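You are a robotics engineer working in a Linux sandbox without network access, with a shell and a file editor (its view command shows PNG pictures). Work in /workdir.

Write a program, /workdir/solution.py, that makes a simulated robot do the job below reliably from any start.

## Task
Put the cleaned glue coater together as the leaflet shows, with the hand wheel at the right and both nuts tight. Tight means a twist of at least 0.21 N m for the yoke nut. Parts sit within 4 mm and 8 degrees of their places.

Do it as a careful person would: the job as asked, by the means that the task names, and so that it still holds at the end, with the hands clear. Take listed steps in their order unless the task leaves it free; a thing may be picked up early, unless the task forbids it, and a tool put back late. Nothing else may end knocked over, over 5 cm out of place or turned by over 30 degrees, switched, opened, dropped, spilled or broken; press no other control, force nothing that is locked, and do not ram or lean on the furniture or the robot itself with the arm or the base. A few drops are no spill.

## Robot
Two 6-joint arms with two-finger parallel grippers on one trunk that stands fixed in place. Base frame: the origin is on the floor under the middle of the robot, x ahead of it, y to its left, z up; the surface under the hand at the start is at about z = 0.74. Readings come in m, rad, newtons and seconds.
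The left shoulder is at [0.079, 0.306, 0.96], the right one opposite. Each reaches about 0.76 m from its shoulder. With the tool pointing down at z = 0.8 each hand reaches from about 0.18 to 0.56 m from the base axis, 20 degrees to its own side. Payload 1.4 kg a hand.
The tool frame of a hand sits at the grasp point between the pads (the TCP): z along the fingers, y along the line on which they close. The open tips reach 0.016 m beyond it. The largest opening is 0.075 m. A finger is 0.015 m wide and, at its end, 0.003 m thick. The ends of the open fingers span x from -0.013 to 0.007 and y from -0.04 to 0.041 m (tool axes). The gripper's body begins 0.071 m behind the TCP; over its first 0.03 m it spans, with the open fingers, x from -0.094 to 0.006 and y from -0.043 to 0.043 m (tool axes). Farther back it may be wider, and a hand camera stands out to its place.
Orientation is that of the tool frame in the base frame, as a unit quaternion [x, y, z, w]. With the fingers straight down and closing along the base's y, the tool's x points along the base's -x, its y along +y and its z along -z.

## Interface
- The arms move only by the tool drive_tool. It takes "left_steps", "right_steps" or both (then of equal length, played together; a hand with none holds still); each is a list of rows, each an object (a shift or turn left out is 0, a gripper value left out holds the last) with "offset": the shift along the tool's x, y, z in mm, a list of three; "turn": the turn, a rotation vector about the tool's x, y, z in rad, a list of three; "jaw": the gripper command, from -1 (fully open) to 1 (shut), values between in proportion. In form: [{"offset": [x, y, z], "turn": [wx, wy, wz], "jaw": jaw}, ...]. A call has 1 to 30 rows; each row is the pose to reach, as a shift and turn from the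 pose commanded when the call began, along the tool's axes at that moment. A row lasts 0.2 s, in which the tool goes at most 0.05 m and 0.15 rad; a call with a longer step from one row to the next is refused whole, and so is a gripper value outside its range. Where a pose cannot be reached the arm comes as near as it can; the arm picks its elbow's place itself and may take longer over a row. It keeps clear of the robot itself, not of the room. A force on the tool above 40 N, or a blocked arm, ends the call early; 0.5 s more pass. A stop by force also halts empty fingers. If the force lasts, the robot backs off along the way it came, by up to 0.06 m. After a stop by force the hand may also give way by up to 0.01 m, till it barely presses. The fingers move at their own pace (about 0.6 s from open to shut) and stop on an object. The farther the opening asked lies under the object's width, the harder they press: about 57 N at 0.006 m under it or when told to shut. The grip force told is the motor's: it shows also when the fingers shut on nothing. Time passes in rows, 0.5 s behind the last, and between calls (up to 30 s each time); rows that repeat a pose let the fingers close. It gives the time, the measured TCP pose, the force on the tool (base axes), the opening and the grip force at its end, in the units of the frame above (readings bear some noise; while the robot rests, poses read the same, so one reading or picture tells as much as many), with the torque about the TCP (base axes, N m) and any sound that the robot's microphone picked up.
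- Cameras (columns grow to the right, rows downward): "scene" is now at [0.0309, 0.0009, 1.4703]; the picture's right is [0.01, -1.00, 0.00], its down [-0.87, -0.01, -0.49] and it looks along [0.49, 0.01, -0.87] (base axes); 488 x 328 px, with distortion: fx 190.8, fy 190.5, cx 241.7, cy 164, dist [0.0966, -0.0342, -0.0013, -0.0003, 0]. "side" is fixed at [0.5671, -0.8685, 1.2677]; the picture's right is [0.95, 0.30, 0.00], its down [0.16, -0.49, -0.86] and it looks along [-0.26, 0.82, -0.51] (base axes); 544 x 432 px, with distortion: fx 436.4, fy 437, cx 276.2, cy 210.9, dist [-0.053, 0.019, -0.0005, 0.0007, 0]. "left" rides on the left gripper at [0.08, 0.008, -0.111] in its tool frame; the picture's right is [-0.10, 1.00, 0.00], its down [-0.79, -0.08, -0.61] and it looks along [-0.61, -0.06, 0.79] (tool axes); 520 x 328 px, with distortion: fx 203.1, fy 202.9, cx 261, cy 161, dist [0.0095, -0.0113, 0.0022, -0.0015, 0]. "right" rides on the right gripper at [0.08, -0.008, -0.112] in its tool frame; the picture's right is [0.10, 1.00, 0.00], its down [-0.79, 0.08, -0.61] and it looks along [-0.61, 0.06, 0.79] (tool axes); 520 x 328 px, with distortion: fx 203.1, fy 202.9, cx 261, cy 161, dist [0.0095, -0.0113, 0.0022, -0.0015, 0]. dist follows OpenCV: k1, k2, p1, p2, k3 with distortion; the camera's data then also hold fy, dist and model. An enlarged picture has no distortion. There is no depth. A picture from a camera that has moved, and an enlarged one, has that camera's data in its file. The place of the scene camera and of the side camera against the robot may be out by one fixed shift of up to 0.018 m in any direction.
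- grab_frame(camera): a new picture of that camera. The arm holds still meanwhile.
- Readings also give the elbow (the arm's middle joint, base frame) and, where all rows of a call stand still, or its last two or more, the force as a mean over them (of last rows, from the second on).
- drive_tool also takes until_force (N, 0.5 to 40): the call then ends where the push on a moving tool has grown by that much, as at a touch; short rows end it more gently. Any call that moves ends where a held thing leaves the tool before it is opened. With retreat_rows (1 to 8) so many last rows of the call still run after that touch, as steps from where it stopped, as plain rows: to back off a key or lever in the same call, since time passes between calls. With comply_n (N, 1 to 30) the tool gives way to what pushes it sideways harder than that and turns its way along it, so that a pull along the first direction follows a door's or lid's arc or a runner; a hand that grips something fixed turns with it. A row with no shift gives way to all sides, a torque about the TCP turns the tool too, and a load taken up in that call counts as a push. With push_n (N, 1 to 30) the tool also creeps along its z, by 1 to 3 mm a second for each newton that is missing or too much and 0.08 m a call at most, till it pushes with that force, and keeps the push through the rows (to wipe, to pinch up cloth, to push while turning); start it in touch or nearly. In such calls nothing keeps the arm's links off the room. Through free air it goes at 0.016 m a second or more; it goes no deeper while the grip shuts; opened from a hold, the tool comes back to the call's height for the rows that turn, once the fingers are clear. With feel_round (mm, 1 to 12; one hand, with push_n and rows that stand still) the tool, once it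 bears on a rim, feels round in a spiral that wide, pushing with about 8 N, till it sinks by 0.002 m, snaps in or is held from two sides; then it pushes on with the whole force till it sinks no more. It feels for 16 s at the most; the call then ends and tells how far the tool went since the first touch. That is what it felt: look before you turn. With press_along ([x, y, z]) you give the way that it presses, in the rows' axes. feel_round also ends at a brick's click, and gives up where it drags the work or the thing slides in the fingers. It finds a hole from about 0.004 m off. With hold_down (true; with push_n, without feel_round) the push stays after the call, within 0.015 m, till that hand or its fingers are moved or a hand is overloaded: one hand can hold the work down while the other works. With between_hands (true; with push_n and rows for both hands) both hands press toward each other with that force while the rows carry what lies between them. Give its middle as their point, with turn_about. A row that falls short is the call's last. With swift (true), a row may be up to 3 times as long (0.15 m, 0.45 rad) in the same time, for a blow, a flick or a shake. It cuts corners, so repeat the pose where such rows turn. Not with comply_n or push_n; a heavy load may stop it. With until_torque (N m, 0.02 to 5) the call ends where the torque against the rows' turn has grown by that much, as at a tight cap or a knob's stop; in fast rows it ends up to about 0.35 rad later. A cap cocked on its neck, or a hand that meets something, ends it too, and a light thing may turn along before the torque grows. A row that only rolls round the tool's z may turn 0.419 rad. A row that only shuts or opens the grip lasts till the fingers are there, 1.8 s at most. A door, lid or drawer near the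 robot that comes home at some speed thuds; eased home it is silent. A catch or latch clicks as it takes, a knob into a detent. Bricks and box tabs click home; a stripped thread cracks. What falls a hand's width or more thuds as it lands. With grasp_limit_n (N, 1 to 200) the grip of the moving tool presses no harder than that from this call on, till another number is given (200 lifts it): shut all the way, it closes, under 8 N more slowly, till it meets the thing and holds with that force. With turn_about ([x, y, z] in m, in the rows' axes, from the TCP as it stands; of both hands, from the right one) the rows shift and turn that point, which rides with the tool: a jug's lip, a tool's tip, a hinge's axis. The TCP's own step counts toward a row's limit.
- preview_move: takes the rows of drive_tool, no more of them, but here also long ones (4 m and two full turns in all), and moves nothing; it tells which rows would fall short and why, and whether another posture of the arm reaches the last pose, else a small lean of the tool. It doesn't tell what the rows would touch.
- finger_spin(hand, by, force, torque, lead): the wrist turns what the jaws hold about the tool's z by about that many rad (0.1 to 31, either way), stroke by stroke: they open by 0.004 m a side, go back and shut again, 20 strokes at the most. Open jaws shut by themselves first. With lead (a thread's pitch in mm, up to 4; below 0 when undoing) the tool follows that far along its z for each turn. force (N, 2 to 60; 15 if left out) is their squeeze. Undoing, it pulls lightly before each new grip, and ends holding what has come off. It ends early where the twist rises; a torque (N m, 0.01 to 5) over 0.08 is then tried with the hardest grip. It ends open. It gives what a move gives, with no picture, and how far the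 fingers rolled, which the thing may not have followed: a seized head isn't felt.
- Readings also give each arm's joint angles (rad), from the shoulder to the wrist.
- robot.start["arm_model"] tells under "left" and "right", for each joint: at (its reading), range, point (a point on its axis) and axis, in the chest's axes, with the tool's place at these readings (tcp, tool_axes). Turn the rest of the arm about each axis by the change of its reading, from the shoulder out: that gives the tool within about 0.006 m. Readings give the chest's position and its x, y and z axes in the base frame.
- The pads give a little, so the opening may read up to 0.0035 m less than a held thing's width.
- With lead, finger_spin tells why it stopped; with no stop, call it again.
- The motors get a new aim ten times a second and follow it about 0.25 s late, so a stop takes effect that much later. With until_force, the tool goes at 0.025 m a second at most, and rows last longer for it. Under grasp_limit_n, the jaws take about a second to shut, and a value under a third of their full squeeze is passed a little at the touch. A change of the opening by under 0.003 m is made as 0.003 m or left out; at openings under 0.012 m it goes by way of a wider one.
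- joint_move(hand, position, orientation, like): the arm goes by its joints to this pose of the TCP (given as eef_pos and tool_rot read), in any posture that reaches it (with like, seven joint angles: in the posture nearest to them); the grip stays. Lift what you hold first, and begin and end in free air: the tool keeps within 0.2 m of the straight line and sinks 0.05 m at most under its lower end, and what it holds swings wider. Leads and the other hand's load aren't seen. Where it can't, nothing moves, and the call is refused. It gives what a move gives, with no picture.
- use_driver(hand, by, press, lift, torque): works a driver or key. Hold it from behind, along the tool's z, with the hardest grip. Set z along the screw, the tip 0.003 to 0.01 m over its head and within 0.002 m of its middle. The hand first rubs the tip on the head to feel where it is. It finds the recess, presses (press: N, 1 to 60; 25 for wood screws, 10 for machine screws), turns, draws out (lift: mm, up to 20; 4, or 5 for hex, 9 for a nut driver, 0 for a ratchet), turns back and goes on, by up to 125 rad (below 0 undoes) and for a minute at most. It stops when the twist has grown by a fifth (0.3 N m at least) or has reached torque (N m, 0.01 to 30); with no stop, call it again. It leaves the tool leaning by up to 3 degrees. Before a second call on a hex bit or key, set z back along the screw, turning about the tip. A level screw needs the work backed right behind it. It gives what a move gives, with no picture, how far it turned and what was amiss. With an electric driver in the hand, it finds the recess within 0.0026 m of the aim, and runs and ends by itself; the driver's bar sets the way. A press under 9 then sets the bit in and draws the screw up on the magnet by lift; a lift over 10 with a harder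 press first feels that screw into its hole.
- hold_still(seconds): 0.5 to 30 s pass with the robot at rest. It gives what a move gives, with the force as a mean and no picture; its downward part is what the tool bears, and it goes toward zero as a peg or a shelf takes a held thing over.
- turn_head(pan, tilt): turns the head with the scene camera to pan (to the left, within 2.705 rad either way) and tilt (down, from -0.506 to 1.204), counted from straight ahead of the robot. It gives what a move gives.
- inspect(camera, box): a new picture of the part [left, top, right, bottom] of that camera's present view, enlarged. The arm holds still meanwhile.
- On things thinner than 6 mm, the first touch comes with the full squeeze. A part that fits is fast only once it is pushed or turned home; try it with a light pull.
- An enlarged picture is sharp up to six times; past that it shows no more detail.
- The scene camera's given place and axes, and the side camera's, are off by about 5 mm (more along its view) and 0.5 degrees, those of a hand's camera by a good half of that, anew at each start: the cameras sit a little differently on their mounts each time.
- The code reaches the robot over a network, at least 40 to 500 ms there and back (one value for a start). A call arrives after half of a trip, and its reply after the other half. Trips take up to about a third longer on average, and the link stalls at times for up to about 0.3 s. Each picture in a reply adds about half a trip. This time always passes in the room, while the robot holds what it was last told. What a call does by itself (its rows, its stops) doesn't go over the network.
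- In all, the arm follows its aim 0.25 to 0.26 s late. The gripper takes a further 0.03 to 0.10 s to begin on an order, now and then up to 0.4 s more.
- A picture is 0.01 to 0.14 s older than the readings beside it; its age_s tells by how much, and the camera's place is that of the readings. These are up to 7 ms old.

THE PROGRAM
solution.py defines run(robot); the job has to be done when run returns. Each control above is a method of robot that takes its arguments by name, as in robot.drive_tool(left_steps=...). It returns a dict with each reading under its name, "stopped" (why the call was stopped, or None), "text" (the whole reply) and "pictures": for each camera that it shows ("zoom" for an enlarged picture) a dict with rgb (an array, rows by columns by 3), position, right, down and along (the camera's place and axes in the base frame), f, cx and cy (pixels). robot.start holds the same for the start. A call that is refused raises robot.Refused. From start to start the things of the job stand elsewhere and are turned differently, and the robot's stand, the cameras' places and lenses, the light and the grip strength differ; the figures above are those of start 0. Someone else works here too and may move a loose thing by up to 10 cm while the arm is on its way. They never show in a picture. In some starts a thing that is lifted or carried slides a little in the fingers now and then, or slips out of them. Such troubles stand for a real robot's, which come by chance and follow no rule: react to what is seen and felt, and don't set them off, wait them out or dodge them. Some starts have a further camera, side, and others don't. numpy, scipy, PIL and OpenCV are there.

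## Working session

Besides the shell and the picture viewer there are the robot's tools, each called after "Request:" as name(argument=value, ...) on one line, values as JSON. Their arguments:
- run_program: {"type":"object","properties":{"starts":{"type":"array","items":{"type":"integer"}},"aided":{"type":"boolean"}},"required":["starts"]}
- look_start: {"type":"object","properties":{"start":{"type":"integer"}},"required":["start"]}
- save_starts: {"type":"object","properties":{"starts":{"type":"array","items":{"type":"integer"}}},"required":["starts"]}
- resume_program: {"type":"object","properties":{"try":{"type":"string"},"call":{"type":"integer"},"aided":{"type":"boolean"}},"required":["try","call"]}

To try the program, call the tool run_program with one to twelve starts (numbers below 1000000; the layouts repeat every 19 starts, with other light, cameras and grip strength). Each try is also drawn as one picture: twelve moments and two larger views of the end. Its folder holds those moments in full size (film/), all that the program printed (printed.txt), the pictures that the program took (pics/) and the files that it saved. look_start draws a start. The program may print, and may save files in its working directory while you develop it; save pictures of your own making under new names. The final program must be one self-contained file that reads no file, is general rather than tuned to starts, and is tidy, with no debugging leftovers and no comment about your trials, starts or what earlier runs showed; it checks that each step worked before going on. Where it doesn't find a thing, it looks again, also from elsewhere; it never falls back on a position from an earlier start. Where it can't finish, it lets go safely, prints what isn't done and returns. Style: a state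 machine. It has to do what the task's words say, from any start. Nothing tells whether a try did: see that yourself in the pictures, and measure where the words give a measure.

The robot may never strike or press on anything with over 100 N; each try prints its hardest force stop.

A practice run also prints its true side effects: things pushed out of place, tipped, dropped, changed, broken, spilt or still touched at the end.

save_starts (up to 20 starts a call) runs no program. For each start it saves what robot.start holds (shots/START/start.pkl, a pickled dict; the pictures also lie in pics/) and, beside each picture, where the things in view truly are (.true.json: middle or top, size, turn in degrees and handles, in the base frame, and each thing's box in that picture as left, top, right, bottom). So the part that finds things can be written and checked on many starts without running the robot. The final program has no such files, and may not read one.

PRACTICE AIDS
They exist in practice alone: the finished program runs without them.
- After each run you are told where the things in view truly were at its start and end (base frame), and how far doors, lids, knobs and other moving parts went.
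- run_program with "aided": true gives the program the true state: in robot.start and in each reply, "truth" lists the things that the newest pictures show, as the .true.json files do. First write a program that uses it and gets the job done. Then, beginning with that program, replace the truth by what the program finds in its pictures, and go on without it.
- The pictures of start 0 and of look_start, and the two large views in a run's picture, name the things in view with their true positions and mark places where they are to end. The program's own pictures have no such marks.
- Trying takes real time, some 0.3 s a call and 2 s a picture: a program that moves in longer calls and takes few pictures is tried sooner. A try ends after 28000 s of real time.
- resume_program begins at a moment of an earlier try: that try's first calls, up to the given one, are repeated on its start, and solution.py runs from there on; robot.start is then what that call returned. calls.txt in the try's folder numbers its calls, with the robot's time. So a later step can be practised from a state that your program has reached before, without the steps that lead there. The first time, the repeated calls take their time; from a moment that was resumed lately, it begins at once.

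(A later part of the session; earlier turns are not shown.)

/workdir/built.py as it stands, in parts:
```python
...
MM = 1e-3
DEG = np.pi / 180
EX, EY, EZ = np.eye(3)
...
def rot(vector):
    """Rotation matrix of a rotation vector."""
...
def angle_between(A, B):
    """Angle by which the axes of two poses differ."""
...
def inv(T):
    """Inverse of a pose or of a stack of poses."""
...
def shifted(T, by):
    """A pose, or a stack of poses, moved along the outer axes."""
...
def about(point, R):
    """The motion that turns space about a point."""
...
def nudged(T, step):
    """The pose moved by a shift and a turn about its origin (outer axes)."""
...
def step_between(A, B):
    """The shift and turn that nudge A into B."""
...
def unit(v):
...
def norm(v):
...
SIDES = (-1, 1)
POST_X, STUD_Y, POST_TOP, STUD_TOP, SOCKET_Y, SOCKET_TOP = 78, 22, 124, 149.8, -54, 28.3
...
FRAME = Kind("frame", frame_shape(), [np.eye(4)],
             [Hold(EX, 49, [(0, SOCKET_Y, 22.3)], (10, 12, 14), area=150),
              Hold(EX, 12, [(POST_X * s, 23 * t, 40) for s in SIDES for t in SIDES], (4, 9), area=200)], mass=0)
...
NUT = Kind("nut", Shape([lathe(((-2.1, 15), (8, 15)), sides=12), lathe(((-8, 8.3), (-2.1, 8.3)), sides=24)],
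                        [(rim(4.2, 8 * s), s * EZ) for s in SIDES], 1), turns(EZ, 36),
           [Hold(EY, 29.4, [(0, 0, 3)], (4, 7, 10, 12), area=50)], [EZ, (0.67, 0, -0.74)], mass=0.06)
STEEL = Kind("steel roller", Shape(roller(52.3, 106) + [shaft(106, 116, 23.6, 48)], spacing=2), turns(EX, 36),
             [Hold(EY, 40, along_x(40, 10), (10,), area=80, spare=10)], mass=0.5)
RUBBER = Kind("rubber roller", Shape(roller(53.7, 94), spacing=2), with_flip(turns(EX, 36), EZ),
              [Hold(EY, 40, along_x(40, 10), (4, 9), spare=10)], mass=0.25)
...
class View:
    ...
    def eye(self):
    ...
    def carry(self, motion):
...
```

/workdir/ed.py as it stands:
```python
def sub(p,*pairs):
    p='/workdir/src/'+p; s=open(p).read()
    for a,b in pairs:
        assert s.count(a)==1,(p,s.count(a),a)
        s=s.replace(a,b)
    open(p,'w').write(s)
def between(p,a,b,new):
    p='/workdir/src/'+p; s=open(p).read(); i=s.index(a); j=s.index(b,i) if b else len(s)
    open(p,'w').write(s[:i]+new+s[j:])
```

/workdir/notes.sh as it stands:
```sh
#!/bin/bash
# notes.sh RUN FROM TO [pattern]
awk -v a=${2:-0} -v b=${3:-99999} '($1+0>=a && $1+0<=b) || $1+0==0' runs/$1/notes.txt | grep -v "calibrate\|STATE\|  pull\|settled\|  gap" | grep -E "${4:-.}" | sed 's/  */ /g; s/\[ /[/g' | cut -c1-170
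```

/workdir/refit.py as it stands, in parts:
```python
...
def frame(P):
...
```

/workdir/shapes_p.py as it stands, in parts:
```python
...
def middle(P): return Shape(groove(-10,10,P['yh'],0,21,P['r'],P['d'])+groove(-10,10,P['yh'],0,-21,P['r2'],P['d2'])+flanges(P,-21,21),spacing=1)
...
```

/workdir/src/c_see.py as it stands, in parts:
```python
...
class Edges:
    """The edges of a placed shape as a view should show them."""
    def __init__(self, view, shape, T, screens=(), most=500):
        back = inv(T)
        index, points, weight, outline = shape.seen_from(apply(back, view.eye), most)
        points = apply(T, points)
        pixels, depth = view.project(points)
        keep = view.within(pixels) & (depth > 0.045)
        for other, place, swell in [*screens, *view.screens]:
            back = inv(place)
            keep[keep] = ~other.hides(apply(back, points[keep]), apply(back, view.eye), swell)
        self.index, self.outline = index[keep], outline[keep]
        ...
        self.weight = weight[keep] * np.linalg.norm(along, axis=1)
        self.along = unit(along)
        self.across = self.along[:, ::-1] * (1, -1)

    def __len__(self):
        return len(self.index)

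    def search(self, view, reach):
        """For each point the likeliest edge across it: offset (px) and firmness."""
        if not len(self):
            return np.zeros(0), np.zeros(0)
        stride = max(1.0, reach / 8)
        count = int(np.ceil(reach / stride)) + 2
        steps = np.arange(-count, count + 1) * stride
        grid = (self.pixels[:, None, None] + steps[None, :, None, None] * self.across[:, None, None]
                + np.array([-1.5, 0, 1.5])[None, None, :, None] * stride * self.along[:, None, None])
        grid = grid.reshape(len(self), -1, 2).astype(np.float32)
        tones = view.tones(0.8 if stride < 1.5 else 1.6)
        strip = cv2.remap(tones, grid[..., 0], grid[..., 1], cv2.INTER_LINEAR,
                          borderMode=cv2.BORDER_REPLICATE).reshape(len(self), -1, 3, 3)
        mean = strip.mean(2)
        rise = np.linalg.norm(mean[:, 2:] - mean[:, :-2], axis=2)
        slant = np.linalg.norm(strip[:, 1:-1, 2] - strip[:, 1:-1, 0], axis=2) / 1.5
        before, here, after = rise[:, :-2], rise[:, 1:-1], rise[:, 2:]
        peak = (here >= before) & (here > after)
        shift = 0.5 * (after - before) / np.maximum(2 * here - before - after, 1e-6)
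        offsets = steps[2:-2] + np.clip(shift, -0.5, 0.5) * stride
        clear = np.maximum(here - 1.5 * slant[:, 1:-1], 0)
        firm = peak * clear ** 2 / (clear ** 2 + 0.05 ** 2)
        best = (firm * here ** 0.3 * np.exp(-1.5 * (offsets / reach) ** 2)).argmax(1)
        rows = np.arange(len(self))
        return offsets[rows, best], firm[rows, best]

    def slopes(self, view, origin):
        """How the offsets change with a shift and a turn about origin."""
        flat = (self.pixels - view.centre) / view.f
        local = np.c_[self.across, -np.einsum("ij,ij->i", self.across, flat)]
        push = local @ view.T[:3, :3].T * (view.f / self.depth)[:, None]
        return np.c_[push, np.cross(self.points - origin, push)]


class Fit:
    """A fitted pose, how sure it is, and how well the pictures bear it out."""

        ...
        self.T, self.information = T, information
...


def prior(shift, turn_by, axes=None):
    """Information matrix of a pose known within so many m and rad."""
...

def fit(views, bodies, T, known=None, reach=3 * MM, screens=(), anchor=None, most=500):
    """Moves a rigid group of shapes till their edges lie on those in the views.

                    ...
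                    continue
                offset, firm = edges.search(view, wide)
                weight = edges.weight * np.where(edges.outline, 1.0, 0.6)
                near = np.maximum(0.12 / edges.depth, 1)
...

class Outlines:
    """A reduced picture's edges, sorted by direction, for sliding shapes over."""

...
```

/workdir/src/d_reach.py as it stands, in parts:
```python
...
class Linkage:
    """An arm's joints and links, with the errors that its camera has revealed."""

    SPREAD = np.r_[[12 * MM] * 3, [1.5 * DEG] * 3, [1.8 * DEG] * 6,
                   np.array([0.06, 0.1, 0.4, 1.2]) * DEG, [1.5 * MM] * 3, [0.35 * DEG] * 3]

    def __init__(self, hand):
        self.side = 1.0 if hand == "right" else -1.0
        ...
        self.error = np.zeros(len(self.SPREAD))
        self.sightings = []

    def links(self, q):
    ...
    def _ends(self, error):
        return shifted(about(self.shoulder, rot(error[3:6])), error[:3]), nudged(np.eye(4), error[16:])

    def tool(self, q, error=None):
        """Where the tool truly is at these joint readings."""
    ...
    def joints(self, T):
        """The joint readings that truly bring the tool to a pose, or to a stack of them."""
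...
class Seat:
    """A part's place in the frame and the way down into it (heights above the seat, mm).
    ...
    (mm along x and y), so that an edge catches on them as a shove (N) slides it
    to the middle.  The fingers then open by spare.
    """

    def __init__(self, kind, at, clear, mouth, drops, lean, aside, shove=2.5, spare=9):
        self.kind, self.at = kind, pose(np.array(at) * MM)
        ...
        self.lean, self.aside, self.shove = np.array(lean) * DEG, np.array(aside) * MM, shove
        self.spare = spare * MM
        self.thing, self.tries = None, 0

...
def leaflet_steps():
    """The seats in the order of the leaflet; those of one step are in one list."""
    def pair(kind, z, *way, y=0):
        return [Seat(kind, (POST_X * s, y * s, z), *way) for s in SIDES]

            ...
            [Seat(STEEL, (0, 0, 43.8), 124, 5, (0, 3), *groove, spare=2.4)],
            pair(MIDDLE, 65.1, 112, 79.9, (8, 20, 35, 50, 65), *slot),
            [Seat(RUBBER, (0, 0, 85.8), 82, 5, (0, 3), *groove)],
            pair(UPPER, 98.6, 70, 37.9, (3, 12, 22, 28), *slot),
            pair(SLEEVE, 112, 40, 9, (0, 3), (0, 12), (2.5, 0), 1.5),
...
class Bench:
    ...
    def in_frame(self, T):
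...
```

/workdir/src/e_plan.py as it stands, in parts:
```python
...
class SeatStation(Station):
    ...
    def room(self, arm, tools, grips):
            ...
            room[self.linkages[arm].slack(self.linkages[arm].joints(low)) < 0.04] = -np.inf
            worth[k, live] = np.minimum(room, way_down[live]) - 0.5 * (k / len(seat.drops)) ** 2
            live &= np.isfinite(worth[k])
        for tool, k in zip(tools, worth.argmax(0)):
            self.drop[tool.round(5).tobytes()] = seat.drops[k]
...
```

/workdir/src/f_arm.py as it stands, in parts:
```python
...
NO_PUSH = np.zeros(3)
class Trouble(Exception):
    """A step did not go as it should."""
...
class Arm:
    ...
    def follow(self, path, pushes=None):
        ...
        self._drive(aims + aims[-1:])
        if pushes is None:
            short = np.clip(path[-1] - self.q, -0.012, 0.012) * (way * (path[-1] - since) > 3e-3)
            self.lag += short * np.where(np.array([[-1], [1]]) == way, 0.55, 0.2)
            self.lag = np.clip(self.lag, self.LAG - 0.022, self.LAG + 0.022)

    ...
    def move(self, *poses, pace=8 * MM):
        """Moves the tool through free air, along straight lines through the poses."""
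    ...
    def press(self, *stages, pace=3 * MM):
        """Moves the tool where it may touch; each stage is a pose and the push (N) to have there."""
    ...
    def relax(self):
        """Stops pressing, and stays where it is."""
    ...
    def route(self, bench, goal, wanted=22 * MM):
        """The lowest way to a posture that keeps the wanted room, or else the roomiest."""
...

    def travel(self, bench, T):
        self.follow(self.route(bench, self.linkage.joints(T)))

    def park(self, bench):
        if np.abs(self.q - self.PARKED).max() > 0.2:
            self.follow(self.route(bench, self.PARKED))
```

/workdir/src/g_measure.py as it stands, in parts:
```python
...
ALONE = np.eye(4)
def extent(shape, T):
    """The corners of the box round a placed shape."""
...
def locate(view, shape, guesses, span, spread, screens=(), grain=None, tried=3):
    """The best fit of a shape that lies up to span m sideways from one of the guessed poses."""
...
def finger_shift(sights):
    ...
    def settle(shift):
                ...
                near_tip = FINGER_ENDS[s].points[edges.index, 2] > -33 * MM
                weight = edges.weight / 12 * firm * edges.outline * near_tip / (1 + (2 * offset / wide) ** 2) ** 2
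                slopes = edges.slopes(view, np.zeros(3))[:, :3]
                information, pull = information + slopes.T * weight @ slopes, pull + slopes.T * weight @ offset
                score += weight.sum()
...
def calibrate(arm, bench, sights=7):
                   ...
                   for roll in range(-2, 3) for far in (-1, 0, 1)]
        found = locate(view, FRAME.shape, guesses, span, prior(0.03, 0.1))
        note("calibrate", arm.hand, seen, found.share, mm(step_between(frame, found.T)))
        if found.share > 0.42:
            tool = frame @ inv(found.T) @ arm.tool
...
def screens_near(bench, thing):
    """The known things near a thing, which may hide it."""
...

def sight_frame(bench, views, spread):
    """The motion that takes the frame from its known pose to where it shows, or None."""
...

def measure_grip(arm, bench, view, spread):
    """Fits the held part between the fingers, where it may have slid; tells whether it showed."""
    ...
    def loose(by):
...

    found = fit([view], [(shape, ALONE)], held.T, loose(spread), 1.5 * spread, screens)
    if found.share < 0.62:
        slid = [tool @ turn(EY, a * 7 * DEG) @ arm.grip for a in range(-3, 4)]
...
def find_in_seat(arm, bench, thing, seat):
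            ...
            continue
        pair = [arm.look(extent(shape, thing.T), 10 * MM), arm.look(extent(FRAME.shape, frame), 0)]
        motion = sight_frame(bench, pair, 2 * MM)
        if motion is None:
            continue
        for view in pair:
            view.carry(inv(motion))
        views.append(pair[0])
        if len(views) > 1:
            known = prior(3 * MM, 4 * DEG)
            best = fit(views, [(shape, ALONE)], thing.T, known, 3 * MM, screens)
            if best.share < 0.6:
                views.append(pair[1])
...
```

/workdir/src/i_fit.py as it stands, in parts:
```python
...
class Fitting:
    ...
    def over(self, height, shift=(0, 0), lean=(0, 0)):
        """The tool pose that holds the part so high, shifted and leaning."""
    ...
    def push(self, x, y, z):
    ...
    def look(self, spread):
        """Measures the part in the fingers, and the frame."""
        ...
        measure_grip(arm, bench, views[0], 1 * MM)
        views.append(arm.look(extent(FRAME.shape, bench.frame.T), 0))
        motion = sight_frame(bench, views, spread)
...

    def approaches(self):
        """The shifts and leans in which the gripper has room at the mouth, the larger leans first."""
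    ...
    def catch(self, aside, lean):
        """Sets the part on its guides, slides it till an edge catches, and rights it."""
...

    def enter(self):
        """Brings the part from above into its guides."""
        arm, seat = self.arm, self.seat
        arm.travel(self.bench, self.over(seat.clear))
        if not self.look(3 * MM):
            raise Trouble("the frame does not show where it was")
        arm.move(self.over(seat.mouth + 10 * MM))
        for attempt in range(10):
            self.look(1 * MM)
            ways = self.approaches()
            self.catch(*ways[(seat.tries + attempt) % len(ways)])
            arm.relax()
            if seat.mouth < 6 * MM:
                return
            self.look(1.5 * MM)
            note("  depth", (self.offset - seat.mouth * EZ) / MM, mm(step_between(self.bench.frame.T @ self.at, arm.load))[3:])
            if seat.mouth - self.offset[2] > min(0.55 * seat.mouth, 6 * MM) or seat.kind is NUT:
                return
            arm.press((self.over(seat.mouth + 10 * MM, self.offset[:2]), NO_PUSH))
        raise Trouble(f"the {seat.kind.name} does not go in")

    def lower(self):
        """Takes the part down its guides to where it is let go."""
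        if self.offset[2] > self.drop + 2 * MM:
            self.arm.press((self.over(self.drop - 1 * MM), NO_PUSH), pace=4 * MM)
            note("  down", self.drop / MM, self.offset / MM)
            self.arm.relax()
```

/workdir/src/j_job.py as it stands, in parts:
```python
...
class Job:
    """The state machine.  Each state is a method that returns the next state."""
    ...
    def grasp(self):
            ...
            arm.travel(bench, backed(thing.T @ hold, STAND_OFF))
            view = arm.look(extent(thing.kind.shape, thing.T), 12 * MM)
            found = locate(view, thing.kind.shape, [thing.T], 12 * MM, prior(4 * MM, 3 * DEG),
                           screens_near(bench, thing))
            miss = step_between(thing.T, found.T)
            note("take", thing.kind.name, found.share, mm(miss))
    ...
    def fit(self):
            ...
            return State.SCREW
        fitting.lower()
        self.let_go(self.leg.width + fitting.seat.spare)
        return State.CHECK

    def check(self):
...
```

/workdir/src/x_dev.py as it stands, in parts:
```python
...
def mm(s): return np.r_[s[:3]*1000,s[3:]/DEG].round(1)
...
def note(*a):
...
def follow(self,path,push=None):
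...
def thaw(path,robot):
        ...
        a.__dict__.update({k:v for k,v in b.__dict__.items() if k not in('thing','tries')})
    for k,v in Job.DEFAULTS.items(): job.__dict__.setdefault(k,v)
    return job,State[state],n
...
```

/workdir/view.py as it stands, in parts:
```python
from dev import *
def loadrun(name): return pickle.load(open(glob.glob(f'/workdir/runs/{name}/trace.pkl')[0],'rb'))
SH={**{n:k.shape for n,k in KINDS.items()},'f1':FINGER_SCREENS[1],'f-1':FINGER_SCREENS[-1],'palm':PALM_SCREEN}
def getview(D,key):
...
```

```bash
cd /workdir; cp -r src /tmp/src_old; cat > /tmp/e1.py <<'EOF'
import sys; sys.path.insert(0,'/workdir')
from ed import *
between('c_see.py','''        self.along = unit(along)
''','''class Fit:''','''        self.along = unit(along)
        self.across = self.along[:, ::-1] * (1, -1)
        aslant = np.einsum("ij,ij->i", self.across, (self.pixels - view.centre) / view.f)
        self.rate = np.c_[self.across, -aslant] @ view.T[:3, :3].T * (view.f / self.depth)[:, None]
        self.scale = np.linalg.norm(self.rate, axis=1)

    def __len__(self):
        return len(self.index)

    def search(self, view, reach):
        """For each point the three clearest edges within reach (px) across it: offset (px) and firmness."""
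        reach = np.broadcast_to(reach, len(self))[:, None]
        stride = np.maximum(reach / 12, 1)
        count = int(np.ceil((reach / stride).max(initial=1))) + 2
        steps = np.arange(-count, count + 1) * stride
        grid = (self.pixels[:, None, None] + steps[..., None, None] * self.across[:, None, None]
                + np.array([-1.5, 0, 1.5])[:, None] * (stride * self.along)[:, None, None])
        grid = grid.reshape(len(self), -1, 2).astype(np.float32)
        tones = view.tones(0.8 if np.median(stride) < 1.5 else 1.6)
        strip = cv2.remap(tones, grid[..., 0], grid[..., 1], cv2.INTER_LINEAR,
                          borderMode=cv2.BORDER_REPLICATE).reshape(len(self), -1, 3, 3)
        mean = strip.mean(2)
        rise = np.linalg.norm(mean[:, 2:] - mean[:, :-2], axis=2)
        slant = np.linalg.norm(strip[:, 1:-1, 2] - strip[:, 1:-1, 0], axis=2) / 1.5
        before, here, after = rise[:, :-2], rise[:, 1:-1], rise[:, 2:]
        peak = (here >= before) & (here > after) & (np.abs(steps[:, 2:-2]) <= reach + 0.5)
        shift = 0.5 * (after - before) / np.maximum(2 * here - before - after, 1e-6)
        offsets = steps[:, 2:-2] + np.clip(shift, -0.5, 0.5) * stride
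        clear = np.maximum(here - 1.5 * slant[:, 1:-1], 0)
        firm = peak * clear ** 2 / (clear ** 2 + 0.05 ** 2)
        best = np.argsort(-firm * here ** 0.3 * np.exp(-0.7 * (offsets / reach) ** 2), axis=1)[:, :3]
        return np.take_along_axis(offsets, best, 1), np.take_along_axis(firm, best, 1)

    def slopes(self, origin):
        """How the offsets change with a shift and a turn about origin."""
        return np.c_[self.rate, np.cross(self.points - origin, self.rate)]


''')
between('c_see.py','def fit(views','class Outlines','''SCATTER = np.vstack([np.zeros(6), np.random.default_rng(0).normal(size=(79, 6)) * np.linspace(0.5, 1.4, 79)[:, None]])


def agree(slopes, offsets, weights, noise, known, pull, steps):
    """From each of the steps, climbs to where most found edges agree; gives the best step and its information."""
    products = (slopes[:, :, None] * slopes[:, None]).reshape(len(slopes), 36)
    for soft in (2.6, 2.0, 1.6, 1.3, 1.1, 1.0):
        miss = (offsets - (steps @ slopes.T)[..., None]) / (soft * noise)[:, None]
        shares = weights / (1 + miss * miss) ** 2
        nearest = shares.argmax(2)[..., None]
        support = np.take_along_axis(shares, nearest, 2)[..., 0]
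        merit = support.sum(1) - 0.25 * np.einsum("ki,ij,kj->k", steps - pull, known, steps - pull)
        trust = support / noise ** 2
        information = (trust @ products).reshape(-1, 6, 6) + known
        aims = (trust * np.take_along_axis(offsets[None], nearest, 2)[..., 0]) @ slopes + known @ pull
        steps = np.linalg.solve(information, aims[..., None])[..., 0]
        if soft < 2.1:
            order = np.argsort(-merit)[:len(steps) // 2 + 1]
            steps, information = steps[order], information[order]
    return steps[0], information[0]


def fit(views, bodies, T, known=None, reach=3 * MM, screens=(), anchor=None, most=500):
    """Moves a rigid group of shapes, by up to reach, till their edges lie on those in the views.

    bodies are (shape, pose in the group) pairs; screens are (shape, pose, swell)
    of things that may hide them; known is the information about anchor.
    """
    anchor = T if anchor is None else anchor
    known = prior(0.02, 0.3) if known is None else known
    finest = 2.5 * min(norm(v.eye - T[:3, 3]) / v.f for v in views)
    reaches = [reach * 0.45 ** k for k in range(5) if reach * 0.45 ** k > finest] + [0, 0]
    for turn_number, reach in enumerate(reaches):
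        rows, found, expected = [], 0.0, 0.0
        for view, (k, (shape, place)) in itertools.product(views, enumerate(bodies)):
            others = [(s, T @ p, -0.15 * MM) for j, (s, p) in enumerate(bodies) if j != k]
            edges = Edges(view, shape, T @ place, list(screens) + others, most)
            if not len(edges):
                continue
            near = np.maximum(0.12 / edges.depth, 1)
            wide = np.maximum(reach * edges.scale, 2.5 * near)
            offsets, firm = edges.search(view, wide)
            weight = edges.weight * np.where(edges.outline, 1.0, 0.6) / near ** 2
            found += weight @ (firm * np.exp(-0.5 * (offsets / near[:, None] / 1.2) ** 2)).max(1)
            expected += weight.sum()
            rows.append(np.c_[edges.slopes(T[:3, 3]), offsets, firm * weight[:, None] / 12,
                              np.maximum(wide / 9, 0.85 * near), edges.scale])
        if not rows:
            return Fit(T, known, 0.0, 0.0)
        slopes, offsets, weights, noise, scale = np.split(np.vstack(rows), (6, 9, 12, 13), axis=1)
        steps = np.zeros((1, 6))
        if reach and turn_number < 2:
            moved = slopes / scale / (0.2 * reach)
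            steps = SCATTER @ np.linalg.inv(np.linalg.cholesky(known + moved.T @ moved / len(moved)))
        step, information = agree(slopes, offsets, weights, noise[:, 0], known, step_between(T, anchor), steps)
        T = nudged(T, step)
    return Fit(T, information, found, expected)


''')
sub('g_measure.py',('''                offset, firm = edges.search(view, wide)
''','''                offsets, firm = edges.search(view, wide)
                firm = firm / (1 + (2 * offsets / wide) ** 2) ** 2
                offset = np.take_along_axis(offsets, firm.argmax(1)[:, None], 1)[:, 0]
'''),('''                weight = edges.weight / 12 * firm * edges.outline * near_tip / (1 + (2 * offset / wide) ** 2) ** 2
                slopes = edges.slopes(view, np.zeros(3))[:, :3]
''','''                weight, slopes = edges.weight / 12 * firm.max(1) * edges.outline * near_tip, edges.rate
'''))
EOF
python3 /tmp/e1.py
cat > conv.py <<'EOF'
from view import *
import collections
rng=np.random.default_rng(0); R=collections.defaultdict(list)
for run in sys.argv[2:]:
    D=loadrun(run); best={}
    for F in D['fits']:
        k=(F[0],F[2][0][0],tuple(F[1]))
        if F[5]>0.56 and (k not in best or F[6]>best[k][6]): best[k]=F
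    for F in list(best.values())[::2]:
        n,keys,bodies,T0,T1,share,score,sc,known=F
        name=bodies[0][0]; shape=SH[name]
        views=[getview(D,k) for k in keys]; screens=[(SH[a],p,w) for a,p,w in sc if a]
        s=float(sys.argv[1])*MM; pr=prior(s,s/0.2 if name=='coater frame' else s/0.06)
        ref=fit(views,[(shape,ALONE)],T1,pr,.0005,screens)
        for k in range(3):
            S=nudged(T1,np.linalg.cholesky(np.linalg.inv(pr))@rng.normal(size=6)); t=time.time()
            f=fit(views,[(shape,ALONE)],S,pr,3*s,screens)
            R[name,len(views)].append((f.share>ref.share-.04,time.time()-t,ref.share,f.share))
for k,v in R.items(): print(k,len(v),np.mean(v,0))
EOF
(OMP_NUM_THREADS=1 python3 conv.py 2 016_start11 018_start11 > /tmp/o_new.txt 2>&1); cat /tmp/o_new.txt; mv src /tmp/src_new; cp -r /tmp/src_old src; OMP_NUM_THREADS=1 python3 conv.py 2 016_start11 018_start11; rm -r src; mv /tmp/src_new src
```

```text
('coater frame', 1) 27 [1.    0.058 0.674 0.673]
('glue trough', 1) 3 [0.667 0.04  0.651 0.608]
('coater frame', 2) 54 [1.    0.102 0.621 0.643]
('lower bearing', 1) 18 [0.778 0.062 0.72  0.65 ]
('lower bearing', 2) 3 [1.    0.109 0.78  0.778]
('steel roller', 1) 6 [0.833 0.053 0.557 0.504]
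('middle bearing', 1) 48 [0.917 0.054 0.671 0.648]
('middle bearing', 2) 3 [1.    0.125 0.741 0.742]
('middle bearing', 3) 3 [1.    0.169 0.702 0.701]
('middle bearing', 4) 3 [1.    0.221 0.672 0.674]
('coater frame', 1) 27 [0.815 0.043 0.673 0.633]
('glue trough', 1) 3 [0.    0.044 0.651 0.514]
('coater frame', 2) 54 [0.907 0.127 0.616 0.62 ]
('lower bearing', 1) 18 [0.778 0.06  0.719 0.651]
('lower bearing', 2) 3 [0.667 0.121 0.778 0.629]
('steel roller', 1) 6 [0.833 0.064 0.559 0.506]
('middle bearing', 1) 48 [0.792 0.086 0.672 0.618]
('middle bearing', 2) 3 [1.    0.185 0.742 0.743]
('middle bearing', 3) 3 [1.    0.24  0.703 0.701]
('middle bearing', 4) 3 [0.667 0.341 0.67  0.539]
```

```bash
cd /workdir; OMP_NUM_THREADS=1 python3 conv.py 4 016_start11 018_start11 016_start18 015_start18 2>&1 | head -12; OMP_NUM_THREADS=1 python3 /tmp/t1.py
```

```text
('coater frame', 1) 75 [0.947 0.059 0.675 0.659]
('glue trough', 1) 12 [0.667 0.056 0.733 0.669]
('coater frame', 2) 66 [0.909 0.119 0.609 0.615]
('lower bearing', 1) 27 [0.704 0.069 0.761 0.669]
('lower bearing', 2) 6 [0.833 0.116 0.724 0.642]
('steel roller', 1) 6 [0.833 0.062 0.569 0.507]
('middle bearing', 1) 48 [0.875 0.073 0.671 0.634]
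('middle bearing', 2) 3 [1.    0.147 0.743 0.742]
('middle bearing', 3) 3 [0.667 0.181 0.702 0.523]
('middle bearing', 4) 3 [0.667 0.267 0.672 0.532]
('feed table', 1) 3 [1.    0.04  0.871 0.873]
('glue trough', 2) 3 [0.667 0.141 0.721 0.638]
331 0.62 0.62 6 [-0.  -0.1 -0.1  0.   0.   0. ] start [ 0.6  0.2  0.9 -0.3  0.1  0.4]
341 0.62 0.62 7 [ 0.5  1.   0.4 -0.   0.1  0.2] start [0. 0. 0. 0. 0. 0.]
344 0.60 0.60 9 [ 0.6  0.5  0.5 -0.1  0.5  0.3] start [ 0.8  0.2 -0.7  0.1  0.   0.3]
354 0.63 0.63 13 [ 0.9  2.3 -0.1  0.2  0.2  0.2] start [ 0.8  0.2 -0.7  0.1  0.   0.3]
357 0.62 0.62 9 [ 0.3  0.3  1.  -0.   0.1 -0. ] start [ 0.8  0.2 -0.7  0.1  0.   0.3]
367 0.62 0.63 14 [ 0.5  0.6  0.1  0.   0.1 -0. ] start [ 0.8  0.2 -0.7  0.1  0.   0.3]
380 0.60 0.60 11 [ 0.   0.4  0.1 -0.1  0.1  0.1] start [ 0.8  0.2 -0.7  0.1  0.   0.3]
```

```bash
cd /workdir; cat > /tmp/e2.py <<'EOF'
import sys; sys.path.insert(0,'/workdir')
from ed import *
sub('d_reach.py',('''    """An arm's joints and links, with the errors that its camera has revealed."""
''','''    """An arm's joints and links, with the errors that its camera has revealed.

    error holds everywhere; drift is the motion that makes up for what is left of
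    it near the posture from which the frame was last seen.
    """
'''),('''        self.sightings = []
''','''        self.drift = np.eye(4)
        self.sightings = []
'''),('''        return shifted(about(self.shoulder, rot(error[3:6])), error[:3]), nudged(np.eye(4), error[16:])
''','''        base = shifted(about(self.shoulder, rot(error[3:6])), error[:3])
        return self.drift @ base, nudged(np.eye(4), error[16:])
'''),('''    to the middle.  The fingers then open by spare.
''','''    to the middle.  On its way down it is pushed outward (N), past the collar of
    a roller below it.  The fingers then open by spare.
'''),('shove=2.5, spare=9):','shove=2.5, outward=0, spare=9):'),
('''        self.spare = spare * MM
        self.thing''','''        self.outward, self.spare = outward * np.sign(at[0]), spare * MM
        self.thing'''),
('''    def pair(kind, z, *way, y=0):
        return [Seat(kind, (POST_X * s, y * s, z), *way) for s in SIDES]''','''    def pair(kind, z, *way, y=0, **more):
        return [Seat(kind, (POST_X * s, y * s, z), *way, **more) for s in SIDES]'''),
('(8, 20, 35, 50, 65), *slot)','(0, 20, 35, 50, 65), *slot, outward=2)'),
('(3, 12, 22, 28), *slot)','(0, 12, 22, 28), *slot, outward=2)'))
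sub('e_plan.py',('''np.minimum(room, way_down[live]) - 0.5 * (k / len(seat.drops)) ** 2
''','''np.minimum(room, way_down[live]) - 0.5 * (k / len(seat.drops)) ** 2
            worth[k] -= 1.2 * bool(drop and seat.outward)
'''))
sub('f_arm.py',('''        if pushes is None:
            short =''','''        if pushes is None:
            if norm(self.linkage.tool(path[-1])[:3, 3] - self.tool[:3, 3]) > 15 * MM:
                raise Trouble(f"something is in the {self.hand} arm's way")
            short ='''),
('''    def travel(self, bench, T):
        self.follow(self.route(bench, self.linkage.joints(T)))

    def park(self, bench):
        if np.abs(self.q - self.PARKED).max() > 0.2:
''','''    def travel(self, bench, T):
        if norm(T[:3, 3] - self.tool[:3, 3]) > 0.06 or angle_between(T, self.tool) > 20 * DEG:
            self.linkage.drift = np.eye(4)
        self.follow(self.route(bench, self.linkage.joints(T)))

    def park(self, bench):
        self.linkage.drift = np.eye(4)
        if np.abs(self.q - self.PARKED).max() > 0.2:
'''))
between('g_measure.py','def sight_frame','def measure_grip','''def sight_frame(arm, bench, views, spread):
    """Corrects the arm's pose and its views by where the frame shows; tells whether it showed."""
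    views.append(arm.look(extent(FRAME.shape, bench.frame.T), 0))
    T, screens, fits = bench.frame.T, screens_near(bench, bench.frame), []
    for wide in (spread, 3.5 * MM, 6 * MM):
        fits.append(fit(views, [(FRAME.shape, ALONE)], T, prior(wide, wide / 0.25), 3 * wide, screens))
        if fits[-1].share > 0.56:
            break
    found = max(fits, key=lambda f: f.score)
    note("frame", found.share, mm(step_between(T, found.T)))
    if found.share < 0.43:
        return False
    motion = T @ inv(found.T)
    arm.linkage.drift = motion @ arm.linkage.drift
    for view in views:
        view.carry(motion)
    return True


''')
sub('g_measure.py',('''    found = fit([view], [(shape, ALONE)], held.T, loose(spread), 1.5 * spread, screens)
    if found.share < 0.62:''','''    found = fit([view], [(shape, ALONE)], held.T, loose(spread), 3 * spread, screens)
    if found.share < 0.62:'''),
('''        pair = [arm.look(extent(shape, thing.T), 10 * MM), arm.look(extent(FRAME.shape, frame), 0)]
        motion = sight_frame(bench, pair, 2 * MM)
        if motion is None:
            continue
        for view in pair:
            view.carry(inv(motion))
''','''        pair = [arm.look(extent(shape, thing.T), 10 * MM)]
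        if not sight_frame(arm, bench, pair, 2 * MM):
            continue
'''),('''thing.T, known, 3 * MM, screens)
            if best''','''thing.T, known, 6 * MM, screens)
            if best'''),
('''prior(0.03, 0.1))
        note("calibrate"''','''prior(0.03, 0.1))
        found = max(found, fit([view], [(FRAME.shape, ALONE)], found.T, prior(0.03, 0.1), 10 * MM), key=lambda f: f.score)
        note("calibrate"'''))
between('i_fit.py','''        views.append(arm.look(extent(FRAME''','    def approaches','''        if not sight_frame(arm, bench, views, spread):
            raise Trouble("the frame does not show where it was")

''')
between('i_fit.py','    def enter(self)',None,'''    def enter(self):
        """Brings the part from above into its guides."""
        arm, seat = self.arm, self.seat
        arm.travel(self.bench, self.over(seat.clear))
        self.look(2.5 * MM)
        arm.move(self.over(seat.mouth + 10 * MM))
        for attempt in range(10):
            self.look(1 * MM)
            ways = self.approaches()
            self.catch(*ways[(seat.tries + attempt) % len(ways)])
            arm.relax()
            self.look(1.5 * MM)
            note("  depth", (self.offset - seat.mouth * EZ) / MM, mm(step_between(self.bench.frame.T @ self.at, arm.load))[3:])
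            if seat.mouth - self.offset[2] > min(0.55 * seat.mouth, 6 * MM) or seat.kind is NUT:
                return
            if seat.mouth < 6 * MM and attempt:
                return
            arm.press((self.over(seat.mouth + 10 * MM, self.offset[:2]), NO_PUSH))
        raise Trouble(f"the {seat.kind.name} does not go in")

    def lower(self):
        """Takes the part down its guides to where it is let go."""
        arm, seat = self.arm, self.seat
        for force in (1, 2):
            if self.offset[2] > self.drop + 2.5 * force * MM:
                out = self.push(seat.outward * force, 0, 0)
                arm.press((self.over(min(self.offset[2], self.drop + 9 * MM)), out),
                          (self.over(self.drop - 1 * MM), out - 1.5 * force * EZ * (self.drop == 0)), pace=3 * MM)
                note("  down", self.drop / MM, self.offset / MM)
                arm.relax()

    def centre(self):
        """Slides a roller from the end of its play toward the middle."""
        for _ in range(5):
            off = self.offset
            note("  centre", off / MM)
            if abs(off[0]) < 0.6 * MM:
                return
            self.arm.press((self.over(off[2], (0, off[1])), self.push(-np.sign(off[0]) * 0.8, 0, 0)), pace=0.5 * MM)
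            self.arm.relax()
''')
sub('j_job.py',('''        fitting.lower()
''','''        fitting.lower()
        if self.thing.kind in (STEEL, RUBBER):
            fitting.centre()
'''),
('''            view = arm.look(extent(thing.kind.shape, thing.T), 12 * MM)
            found = locate(view, thing.kind.shape, [thing.T], 12 * MM, prior(4 * MM, 3 * DEG),
                           screens_near(bench, thing))
''','''            views, screens = [arm.look(extent(thing.kind.shape, thing.T), 12 * MM)], screens_near(bench, thing)
            if thing is not bench.frame and bench.in_frame(thing.T) and sight_frame(arm, bench, views, 2 * MM):
                found = fit(views[:1], [(thing.kind.shape, ALONE)], thing.T, prior(0.7 * MM, 1 * DEG), 2 * MM, screens)
            else:
                known = prior(4 * MM, 3 * DEG)
                found = max(locate(views[0], thing.kind.shape, [thing.T], 12 * MM, known, screens),
                            fit(views, [(thing.kind.shape, ALONE)], thing.T, known, 8 * MM, screens), key=lambda f: f.score)
'''))
sub('x_dev.py',('''    for k,v in Job.DEFAULTS''','''    for l in job.linkages: l.__dict__.setdefault('drift',np.eye(4))
    for k,v in Job.DEFAULTS'''))
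EOF
python3 /tmp/e2.py; python3 dev.py 016_start11 228
```

```text
(no output)
```

Request:
resume_program(try="016_start11", call=228, aided=true)

```text
start 11: the program ran to its end; ended at 1371 s after 518 calls; force stops 0; side effects: coater nut1 is still touched; picture: runs/019_start11/film.png
truly, at the start (base frame, m): coater frame middle [0.499, 0.113, 0.814], turned -1.0 degrees; glue trough middle [0.324, 0.551, 0.757], turned 3.0 degrees; feed table middle [0.301, 0.294, 0.773], turned 98.0 degrees; steel roller middle [0.43, 0.382, 0.777], turned -90.0 degrees; rubber roller middle [0.51, 0.393, 0.777], turned -90.0 degrees; yoke middle [0.584, 0.383, 0.761], turned -90.0 degrees; lower bearing middle [0.3, -0.164, 0.757], turned -178.0 degrees; middle bearing middle [0.588, -0.322, 0.77], turned 36.0 degrees; upper bearing middle [0.396, -0.348, 0.759], turned 128.0 degrees; spring sleeve middle [0.289, -0.075, 0.759], turned -49.0 degrees; lower bearing middle [0.439, -0.076, 0.757], turned -44.0 degrees; middle bearing middle [0.331, -0.331, 0.77], turned -35.0 degrees; upper bearing middle [0.419, -0.253, 0.761], turned -153.0 degrees; spring sleeve middle [0.475, -0.231, 0.759], turned -135.0 degrees; yoke nut middle [0.705, -0.155, 0.748], turned 88.0 degrees; yoke nut middle [0.538, -0.195, 0.757], turned 30.0 degrees
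truly, at the end (base frame, m): coater frame middle [0.395, 0.046, 0.814], turned -1.0 degrees; glue trough middle [0.394, 0.064, 0.765], turned -1.0 degrees; feed table middle [0.301, 0.294, 0.773], turned 98.0 degrees; steel roller middle [0.404, 0.064, 0.784], turned 0.0 degrees; rubber roller middle [0.394, 0.064, 0.825], turned 0.0 degrees; yoke middle [0.395, 0.064, 0.868], turned 179.0 degrees; lower bearing middle [0.316, 0.064, 0.776], turned 180.0 degrees; middle bearing middle [0.473, 0.064, 0.805], turned 180.0 degrees; upper bearing middle [0.317, 0.065, 0.838], turned 180.0 degrees; lower bearing middle [0.473, 0.063, 0.776], turned 0.0 degrees; middle bearing middle [0.317, 0.065, 0.805], turned 0.0 degrees; upper bearing middle [0.472, 0.064, 0.838], turned -1.0 degrees; yoke nut middle [0.705, -0.155, 0.748], turned 88.0 degrees; yoke nut middle [0.315, 0.042, 0.897], turned 69.0 degrees; bearing board middle [0.455, -0.185, 0.748], turned -90.0 degrees; roller board middle [0.459, 0.383, 0.76], turned -90.0 degrees
```

```bash
cd /workdir; ./notes.sh 019_start11 228 999 "catch|depth|down|centre|CHECK|TRUE|PLAN|TROUBLE|NOT|take|TEXT" | awk '{print substr($0,1,135)}' | sed 's/\(\.[0-9]\)[0-9]*/\1/g' | head -150
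```

```text
232 take steel roller 0.5 [-0.1 -2.9 -1.2 0.1 -0. -0.5]
250 catch [3. -0.] [-0. -3.] [3.2 0.4 6.4] [3.5 0.3 -3.8] [-0.4 -0.1 -3.2] [1.3 -0.5 -4.2]
253 depth [-0.1 -1.1 -3.2] [0.2 1.1 -0.5]
253 centre [-0.1 -1.1 1.7]
263 CHECK steel roller 0.6 1469.4 [-1.8 -0.2 1.1 -0.1 -0.1 -0.1] 0.5
264 TRUE steel roller [9. 0. 44.] 0.0 2
264 PLAN middle bearing 1 right 20.0 -2.1 10.0 10.2
268 take middle bearing 0.7 [-2.9 4.8 -0.6 0.6 -0.4 -0.3]
287 catch [-3. 3.] [4.5 -9. ] [-1.9 2.0 5.1] [-2.1 3.6 0.1] [4.4 -1.2 -0.6] [3.6 -1.9 -1.4]
290 depth [3.4 -4.2 0.2] [-0.6 -1.5 -0.7]
300 catch [3. 3.] [4.5 9. ] [2.6 3.4 4.1] [2.3 2.5 -3.2] [-1.9 0.2 -5.2] [-0.0 1.5 -15.0]
303 depth [-0.4 -0.8 -14.0] [-0.3 0.1 -0.4]
304 down 0.0 [1.0 0.0 -0.0]
315 CHECK middle bearing 0.7 1543.0 [-0.6 -0.1 -0.1 -0.3 -0.2 -0.5] 0.1
316 TRUE middle bearing [-79. -0. 65.] 0.0 0
316 PLAN middle bearing 1 right 20.0 -3.4 35.0 35.2
319 take middle bearing 0.7 [-0.2 -1.7 0.1 0.1 -0.2 -0.6]
340 catch [-3. 3.] [4.5 -9. ] [-2.7 1.6 5.4] [-2.9 1.9 0.3] [6.0 -6.0 -2.6] [2.1 -1.4 -14.9]
343 depth [0.0 -0.7 -13.3] [-0.2 -0.6 -0.6]
344 down 0.0 [5.4 -2.4 -0.5 ]
356 CHECK middle bearing 0.7 1466.4 [0.7 -0.2 0.1 -0.4 -0.3 0.2] 0.2
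357 TRUE middle bearing [78. 1. 65.] -180.0 0
357 TRUE middle bearing [-79. -0. 65.] 0.0 0
357 PLAN rubber roller 1 left 40.0 -1.6 5.0 20.3
362 take rubber roller 0.6 [2. -3.9 -0.9 0.5 -0.2 -0.5]
380 catch [-3. 0.] [0. 3.] [-2.2 0.2 5.8] [-2.0 0.1 -2.4] [5.2 -0.8 -2.8] [3.7 -1.3 -5.9]
383 depth [4.4 -0.8 -7.0] [-0.2 0. 0.6]
383 centre [4.4 -0.8 -2.0]
385 centre [2.3 -1.0 -1.2]
387 centre [0.9 -0.2 -0.9 ]
389 centre [0.9 -0.1 -0.9]
391 centre [1.0 -0.0 -1.0]
402 CHECK rubber roller 0.6 1451.0 [0.3 -0.3 0.5 0.8 -0.6 -0.1] 0.6
403 TRUE rubber roller [-2. 0. 85.] 0.0 28
403 PLAN upper bearing 1 right 20.0 -3.5 10.0 10.2
406 take upper bearing 0.3 [1.4 7.4 -5.2 3.6 0.7 -5.4]
406 TROUBLE the upper bearing is not where it was
408 PLAN upper bearing 1 right 20.0 -3.5 10.0 10.2
410 take upper bearing 0.3 [1.3 6.9 -5.1 3.7 0.8 -5.4]
410 TROUBLE the upper bearing is not where it was
412 PLAN upper bearing 1 right 20.0 -3.5 10.0 10.2
414 take upper bearing 0.3 [-0.4 6. -5.4 4.7 -0.5 -5.4]
416 take upper bearing 0.3 [2.9 1.2 -1.1 1.3 -2.7 -0.6]
435 catch [3. -3.] [-4.5 9. ] [2.9 -2.7 5.3] [3.2 -2.4 0.4] [-0.8 1.0 -1.3] [0.6 -1.2 -1.8]
438 depth [-2.0 -1.4 -0.9] [0.2 0.1 -0.2]
448 catch [-3. 3.] [4.5 -9. ] [-2.4 3.3 6.8] [-2.2 2.0 -2.2] [5.4 -1.9 -1.2] [0.0 2.0 -15.3]
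451 depth [-0.7 0.9 -13.5] [-0. -0.4 0.1]
452 down 0.0 [0.9 2.3 2.7]
462 CHECK upper bearing 0.6 1140.8 [-0.4 0.1 -0.2 -0.1 -1. -0.1] 0.1
463 TRUE upper bearing [-79. -0. 98.] -180.0 0
463 PLAN upper bearing 1 right 20.0 -4.7 30.0 30.2
466 take upper bearing 0.7 [-0.9 -0.9 -0.1 0.1 0.1 -0.8]
483 catch [-3. 3.] [4.5 -9. ] [-2.5 2.5 5.1] [-2.9 3.5 -0.9 ] [4.5 -2.6 -1.8 ] [2.3 2.4 -8.6]
486 depth [0.3 1.4 -10.5] [0.4 -0.6 0.2]
487 down 0.0 [4.6 -0.2 -1.9]
498 CHECK upper bearing 0.6 907.9 [-0. -0.1 -0.2 -0.7 -0.2 0.2] 0.1
499 TRUE upper bearing [-79. -0. 98.] -180.0 0
499 TRUE upper bearing [78. 1. 98.] 1.0 0
499 PLAN sleeve 1 left 16.0 -3.1 15.0 14.7
504 take sleeve 0.9 [-3.9 -0.8 -0.1 -0.5 -0.2 -0.2]
520 catch [-2.5 -0. ] [0. 0.] [-3.3 -0.0 5.0] [-3.2 0.0 -1.5] [0.8 0.2 -0.5] [-1.4 -1.6 -1.7]
523 depth [0.0 -0.9 -4.4] [-0.5 0.3 -0.3]
533 catch [2.5 0. ] [0. 0.] [1.2 0.8 4.9 ] [2.2 -0.8 -1.6] [-1.1 -1.1 -1.5] [1.0 0.4 -2.9]
536 depth [1.8 -0.6 -1.5] [-0.3 -0.1 0.1]
543 catch [-2.5 -0. ] [0. 0.] [-1.8 0.9 6.3] [-1.6 -0.8 -1.9] [5.2 -1.2 -2.1] [3.1 -3.0 -2.5]
546 depth [6.3 -1.6 -1.4] [-0.5 -0.7 0.2]
554 catch [2.5 0. ] [0. 0.] [1.5 -0.1 5.7] [4.0 -1.2 -0.9 ] [-0.6 -0.7 -1.3] [1.0 -0.2 -2.2]
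557 depth [3.0 0.2 -1.2] [-0.4 -0.3 0.2]
565 catch [-2.5 -0. ] [0. 0.] [-2.1 0.2 5.2] [-2.6 -0.6 -1.9] [4.4 0.1 -2.2] [2.2 -2.3 -2.6]
568 depth [5.6 -1.5 -1.1] [-0.5 -0.6 0.2]
576 catch [2.5 0. ] [0. 0.] [2.1 -0.6 6.5] [2.8 -0.1 -1.6] [-1.0 -0.7 -0.9] [-0.5 0.3 -2.7]
579 depth [1.1 -0.4 -1.3] [-0.2 -0.2 -0.3]
589 catch [-2.5 -0. ] [-0. -12.] [-1.6 -0.8 6.6] [-2.5 0.1 -1.6] [0.5 1.3 -1.5] [-1.1 -1.4 -2.4]
592 depth [1.4 -0.1 -1.1] [-0. -0.5 0.4]
601 catch [-2.5 -0. ] [-0. -12.] [-2.1 -0.3 6.6] [-2.5 0.3 -1.7] [-1.0 1.7 -2.0] [-2.4 -0.3 -2.8]
604 depth [0.2 0.7 -1.1] [-0.1 -0. 0.1]
611 catch [-2.5 -0. ] [-0. -12.] [-2.9 -0.4 6.2] [-1.9 0.5 -2.6] [0.5 1.1 -2.8 ] [-1.5 -1.9 -11.3]
614 depth [0.4 -1.9 -10.1] [-0.3 -0.2 -0.4]
623 CHECK sleeve 0.7 843.8 [1.2 -0.5 0.1 -0.7 -2.2 0. ] 0.3
624 TRUE spring sleeve [-77. -1. 111.] 15.0 0
624 PLAN sleeve 1 right 16.0 -4.3 30.0 30.2
628 take sleeve 0.9 [-1. -0.5 1.4 -0.3 -0.4 -0.7]
646 catch [-2.5 -0. ] [-0. -12.] [-2.3 1.3 5.0] [-3.5 1.5 -0.3 ] [-1.3 -1.0 -1.3 ] [-3.3 2.8 -0.0]
649 depth [-6.0 3.4 -0.4] [0.5 -0.1 0.5]
659 catch [2.5 0. ] [0. 3.] [1.2 1.5 3.0] [2.3 1.2 0.4] [-1.1 3.8 -0.0] [1.0 1.4 -2.0]
662 depth [-4.0 3.3 -0.2] [1.2 -0.2 0.5]
672 catch [-2.5 -0. ] [-0. -12.] [-3.0 -0.7 5.0] [-3.0 0.6 -0.9] [5.7 -0.3 -0.7] [3.0 1.5 -7.9]
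675 depth [-0.7 2.0 -9.3] [-0.5 -1. 0.4]
684 CHECK sleeve 0.8 922.0 [-0.5 -0.1 0.6 0.4 -1.1 1.1] 0.2
685 TRUE spring sleeve [-78. -1. 111.] 15.0 0
685 TRUE spring sleeve [78. 1. 111.] 20.0 0
685 PLAN yoke 1 left 28.4 -2.5 8.0 7.7
688 take yoke 0.9 [1. 0.8 3.1 -0.4 -1. -0.3]
707 catch [1.5 1.5] [0. 0.] [1.7 1.0 6.5] [0.4 2.0 -1.6] [-0.8 -0.0 -1.2 ] [0.7 2.1 -14.8]
710 depth [0.3 1.3 -14.5] [-0.2 -2.6 -0.2]
711 down 0.0 [-0.4 1.2 0.8]
721 CHECK yoke 0.7 2472.8 [-0.2 -0.5 0.5 -0.5 -0.1 -0. ] 0.3
722 TRUE yoke [-0. 0. 128.] -180.0 0
722 PLAN nut 1 right 29.4 -1.6 35.0 35.1
725 take nut 0.8 [-0.6 1.5 2.6 1.3 0.1 0.1]
743 catch [2. 2.] [-8. 8.] [2.3 1.9 6.5] [3.0 2.8 -0.5] [-1.2 -0.0 1.1 ] [-6.2 2.1 -0.3]
746 depth [-3.1 -1.1 0.5 ] [1.3 2.1 -0. ]
```

View /workdir/runs/019_start11/film.png

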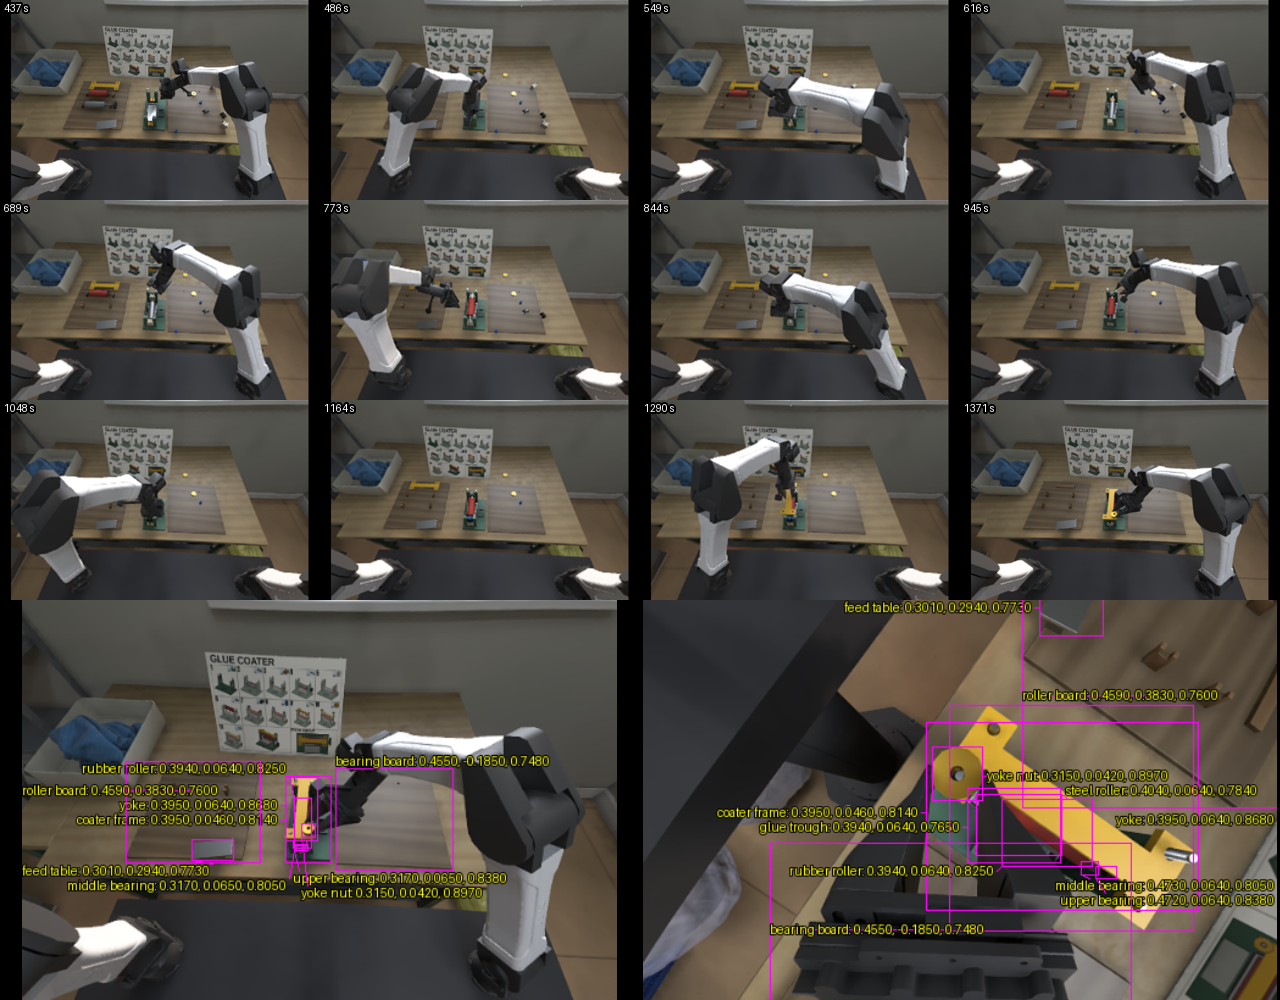

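```bash
cd /workdir; ls runs/019_start11 | tr '\n' ' ' | cut -c1-900; echo; head -3 runs/019_start11/calls.txt | cut -c1-200; sed -n '226,232p' runs/019_start11/calls.txt | cut -c1-160; tail -3 runs/019_start11/calls.txt | cut -c1-200; OMP_NUM_THREADS=1 python3 view.py 019_start11 3 0.9 406 604 746 725
```

```text
calls.txt ck_228.pkl ck_239.pkl ck_256.pkl ck_264.pkl ck_274.pkl ck_308.pkl ck_316.pkl ck_326.pkl ck_348.pkl ck_357.pkl ck_369.pkl ck_396.pkl ck_403.pkl ck_406.pkl ck_408.pkl ck_410.pkl ck_412.pkl ck_423.pkl ck_456.pkl ck_463.pkl ck_470.pkl ck_491.pkl ck_499.pkl ck_509.pkl ck_617.pkl ck_624.pkl ck_632.pkl ck_678.pkl ck_685.pkl ck_694.pkl ck_715.pkl ck_722.pkl ck_730.pkl ck_746.pkl film film.png notes.txt pics printed.txt solution.py trace.pkl 

1 0.8 s joint_move
2 5.1 s drive_tool
3 6.0 s joint_move
226 436.3 s inspect
227 436.6 s inspect
228 437.1 s grab_frame
229 443.9 s drive_tool
230 450.7 s drive_tool
231 453.6 s drive_tool
232 453.8 s inspect
744 1370.4 s drive_tool
745 1370.6 s inspect
746 1370.9 s inspect
```

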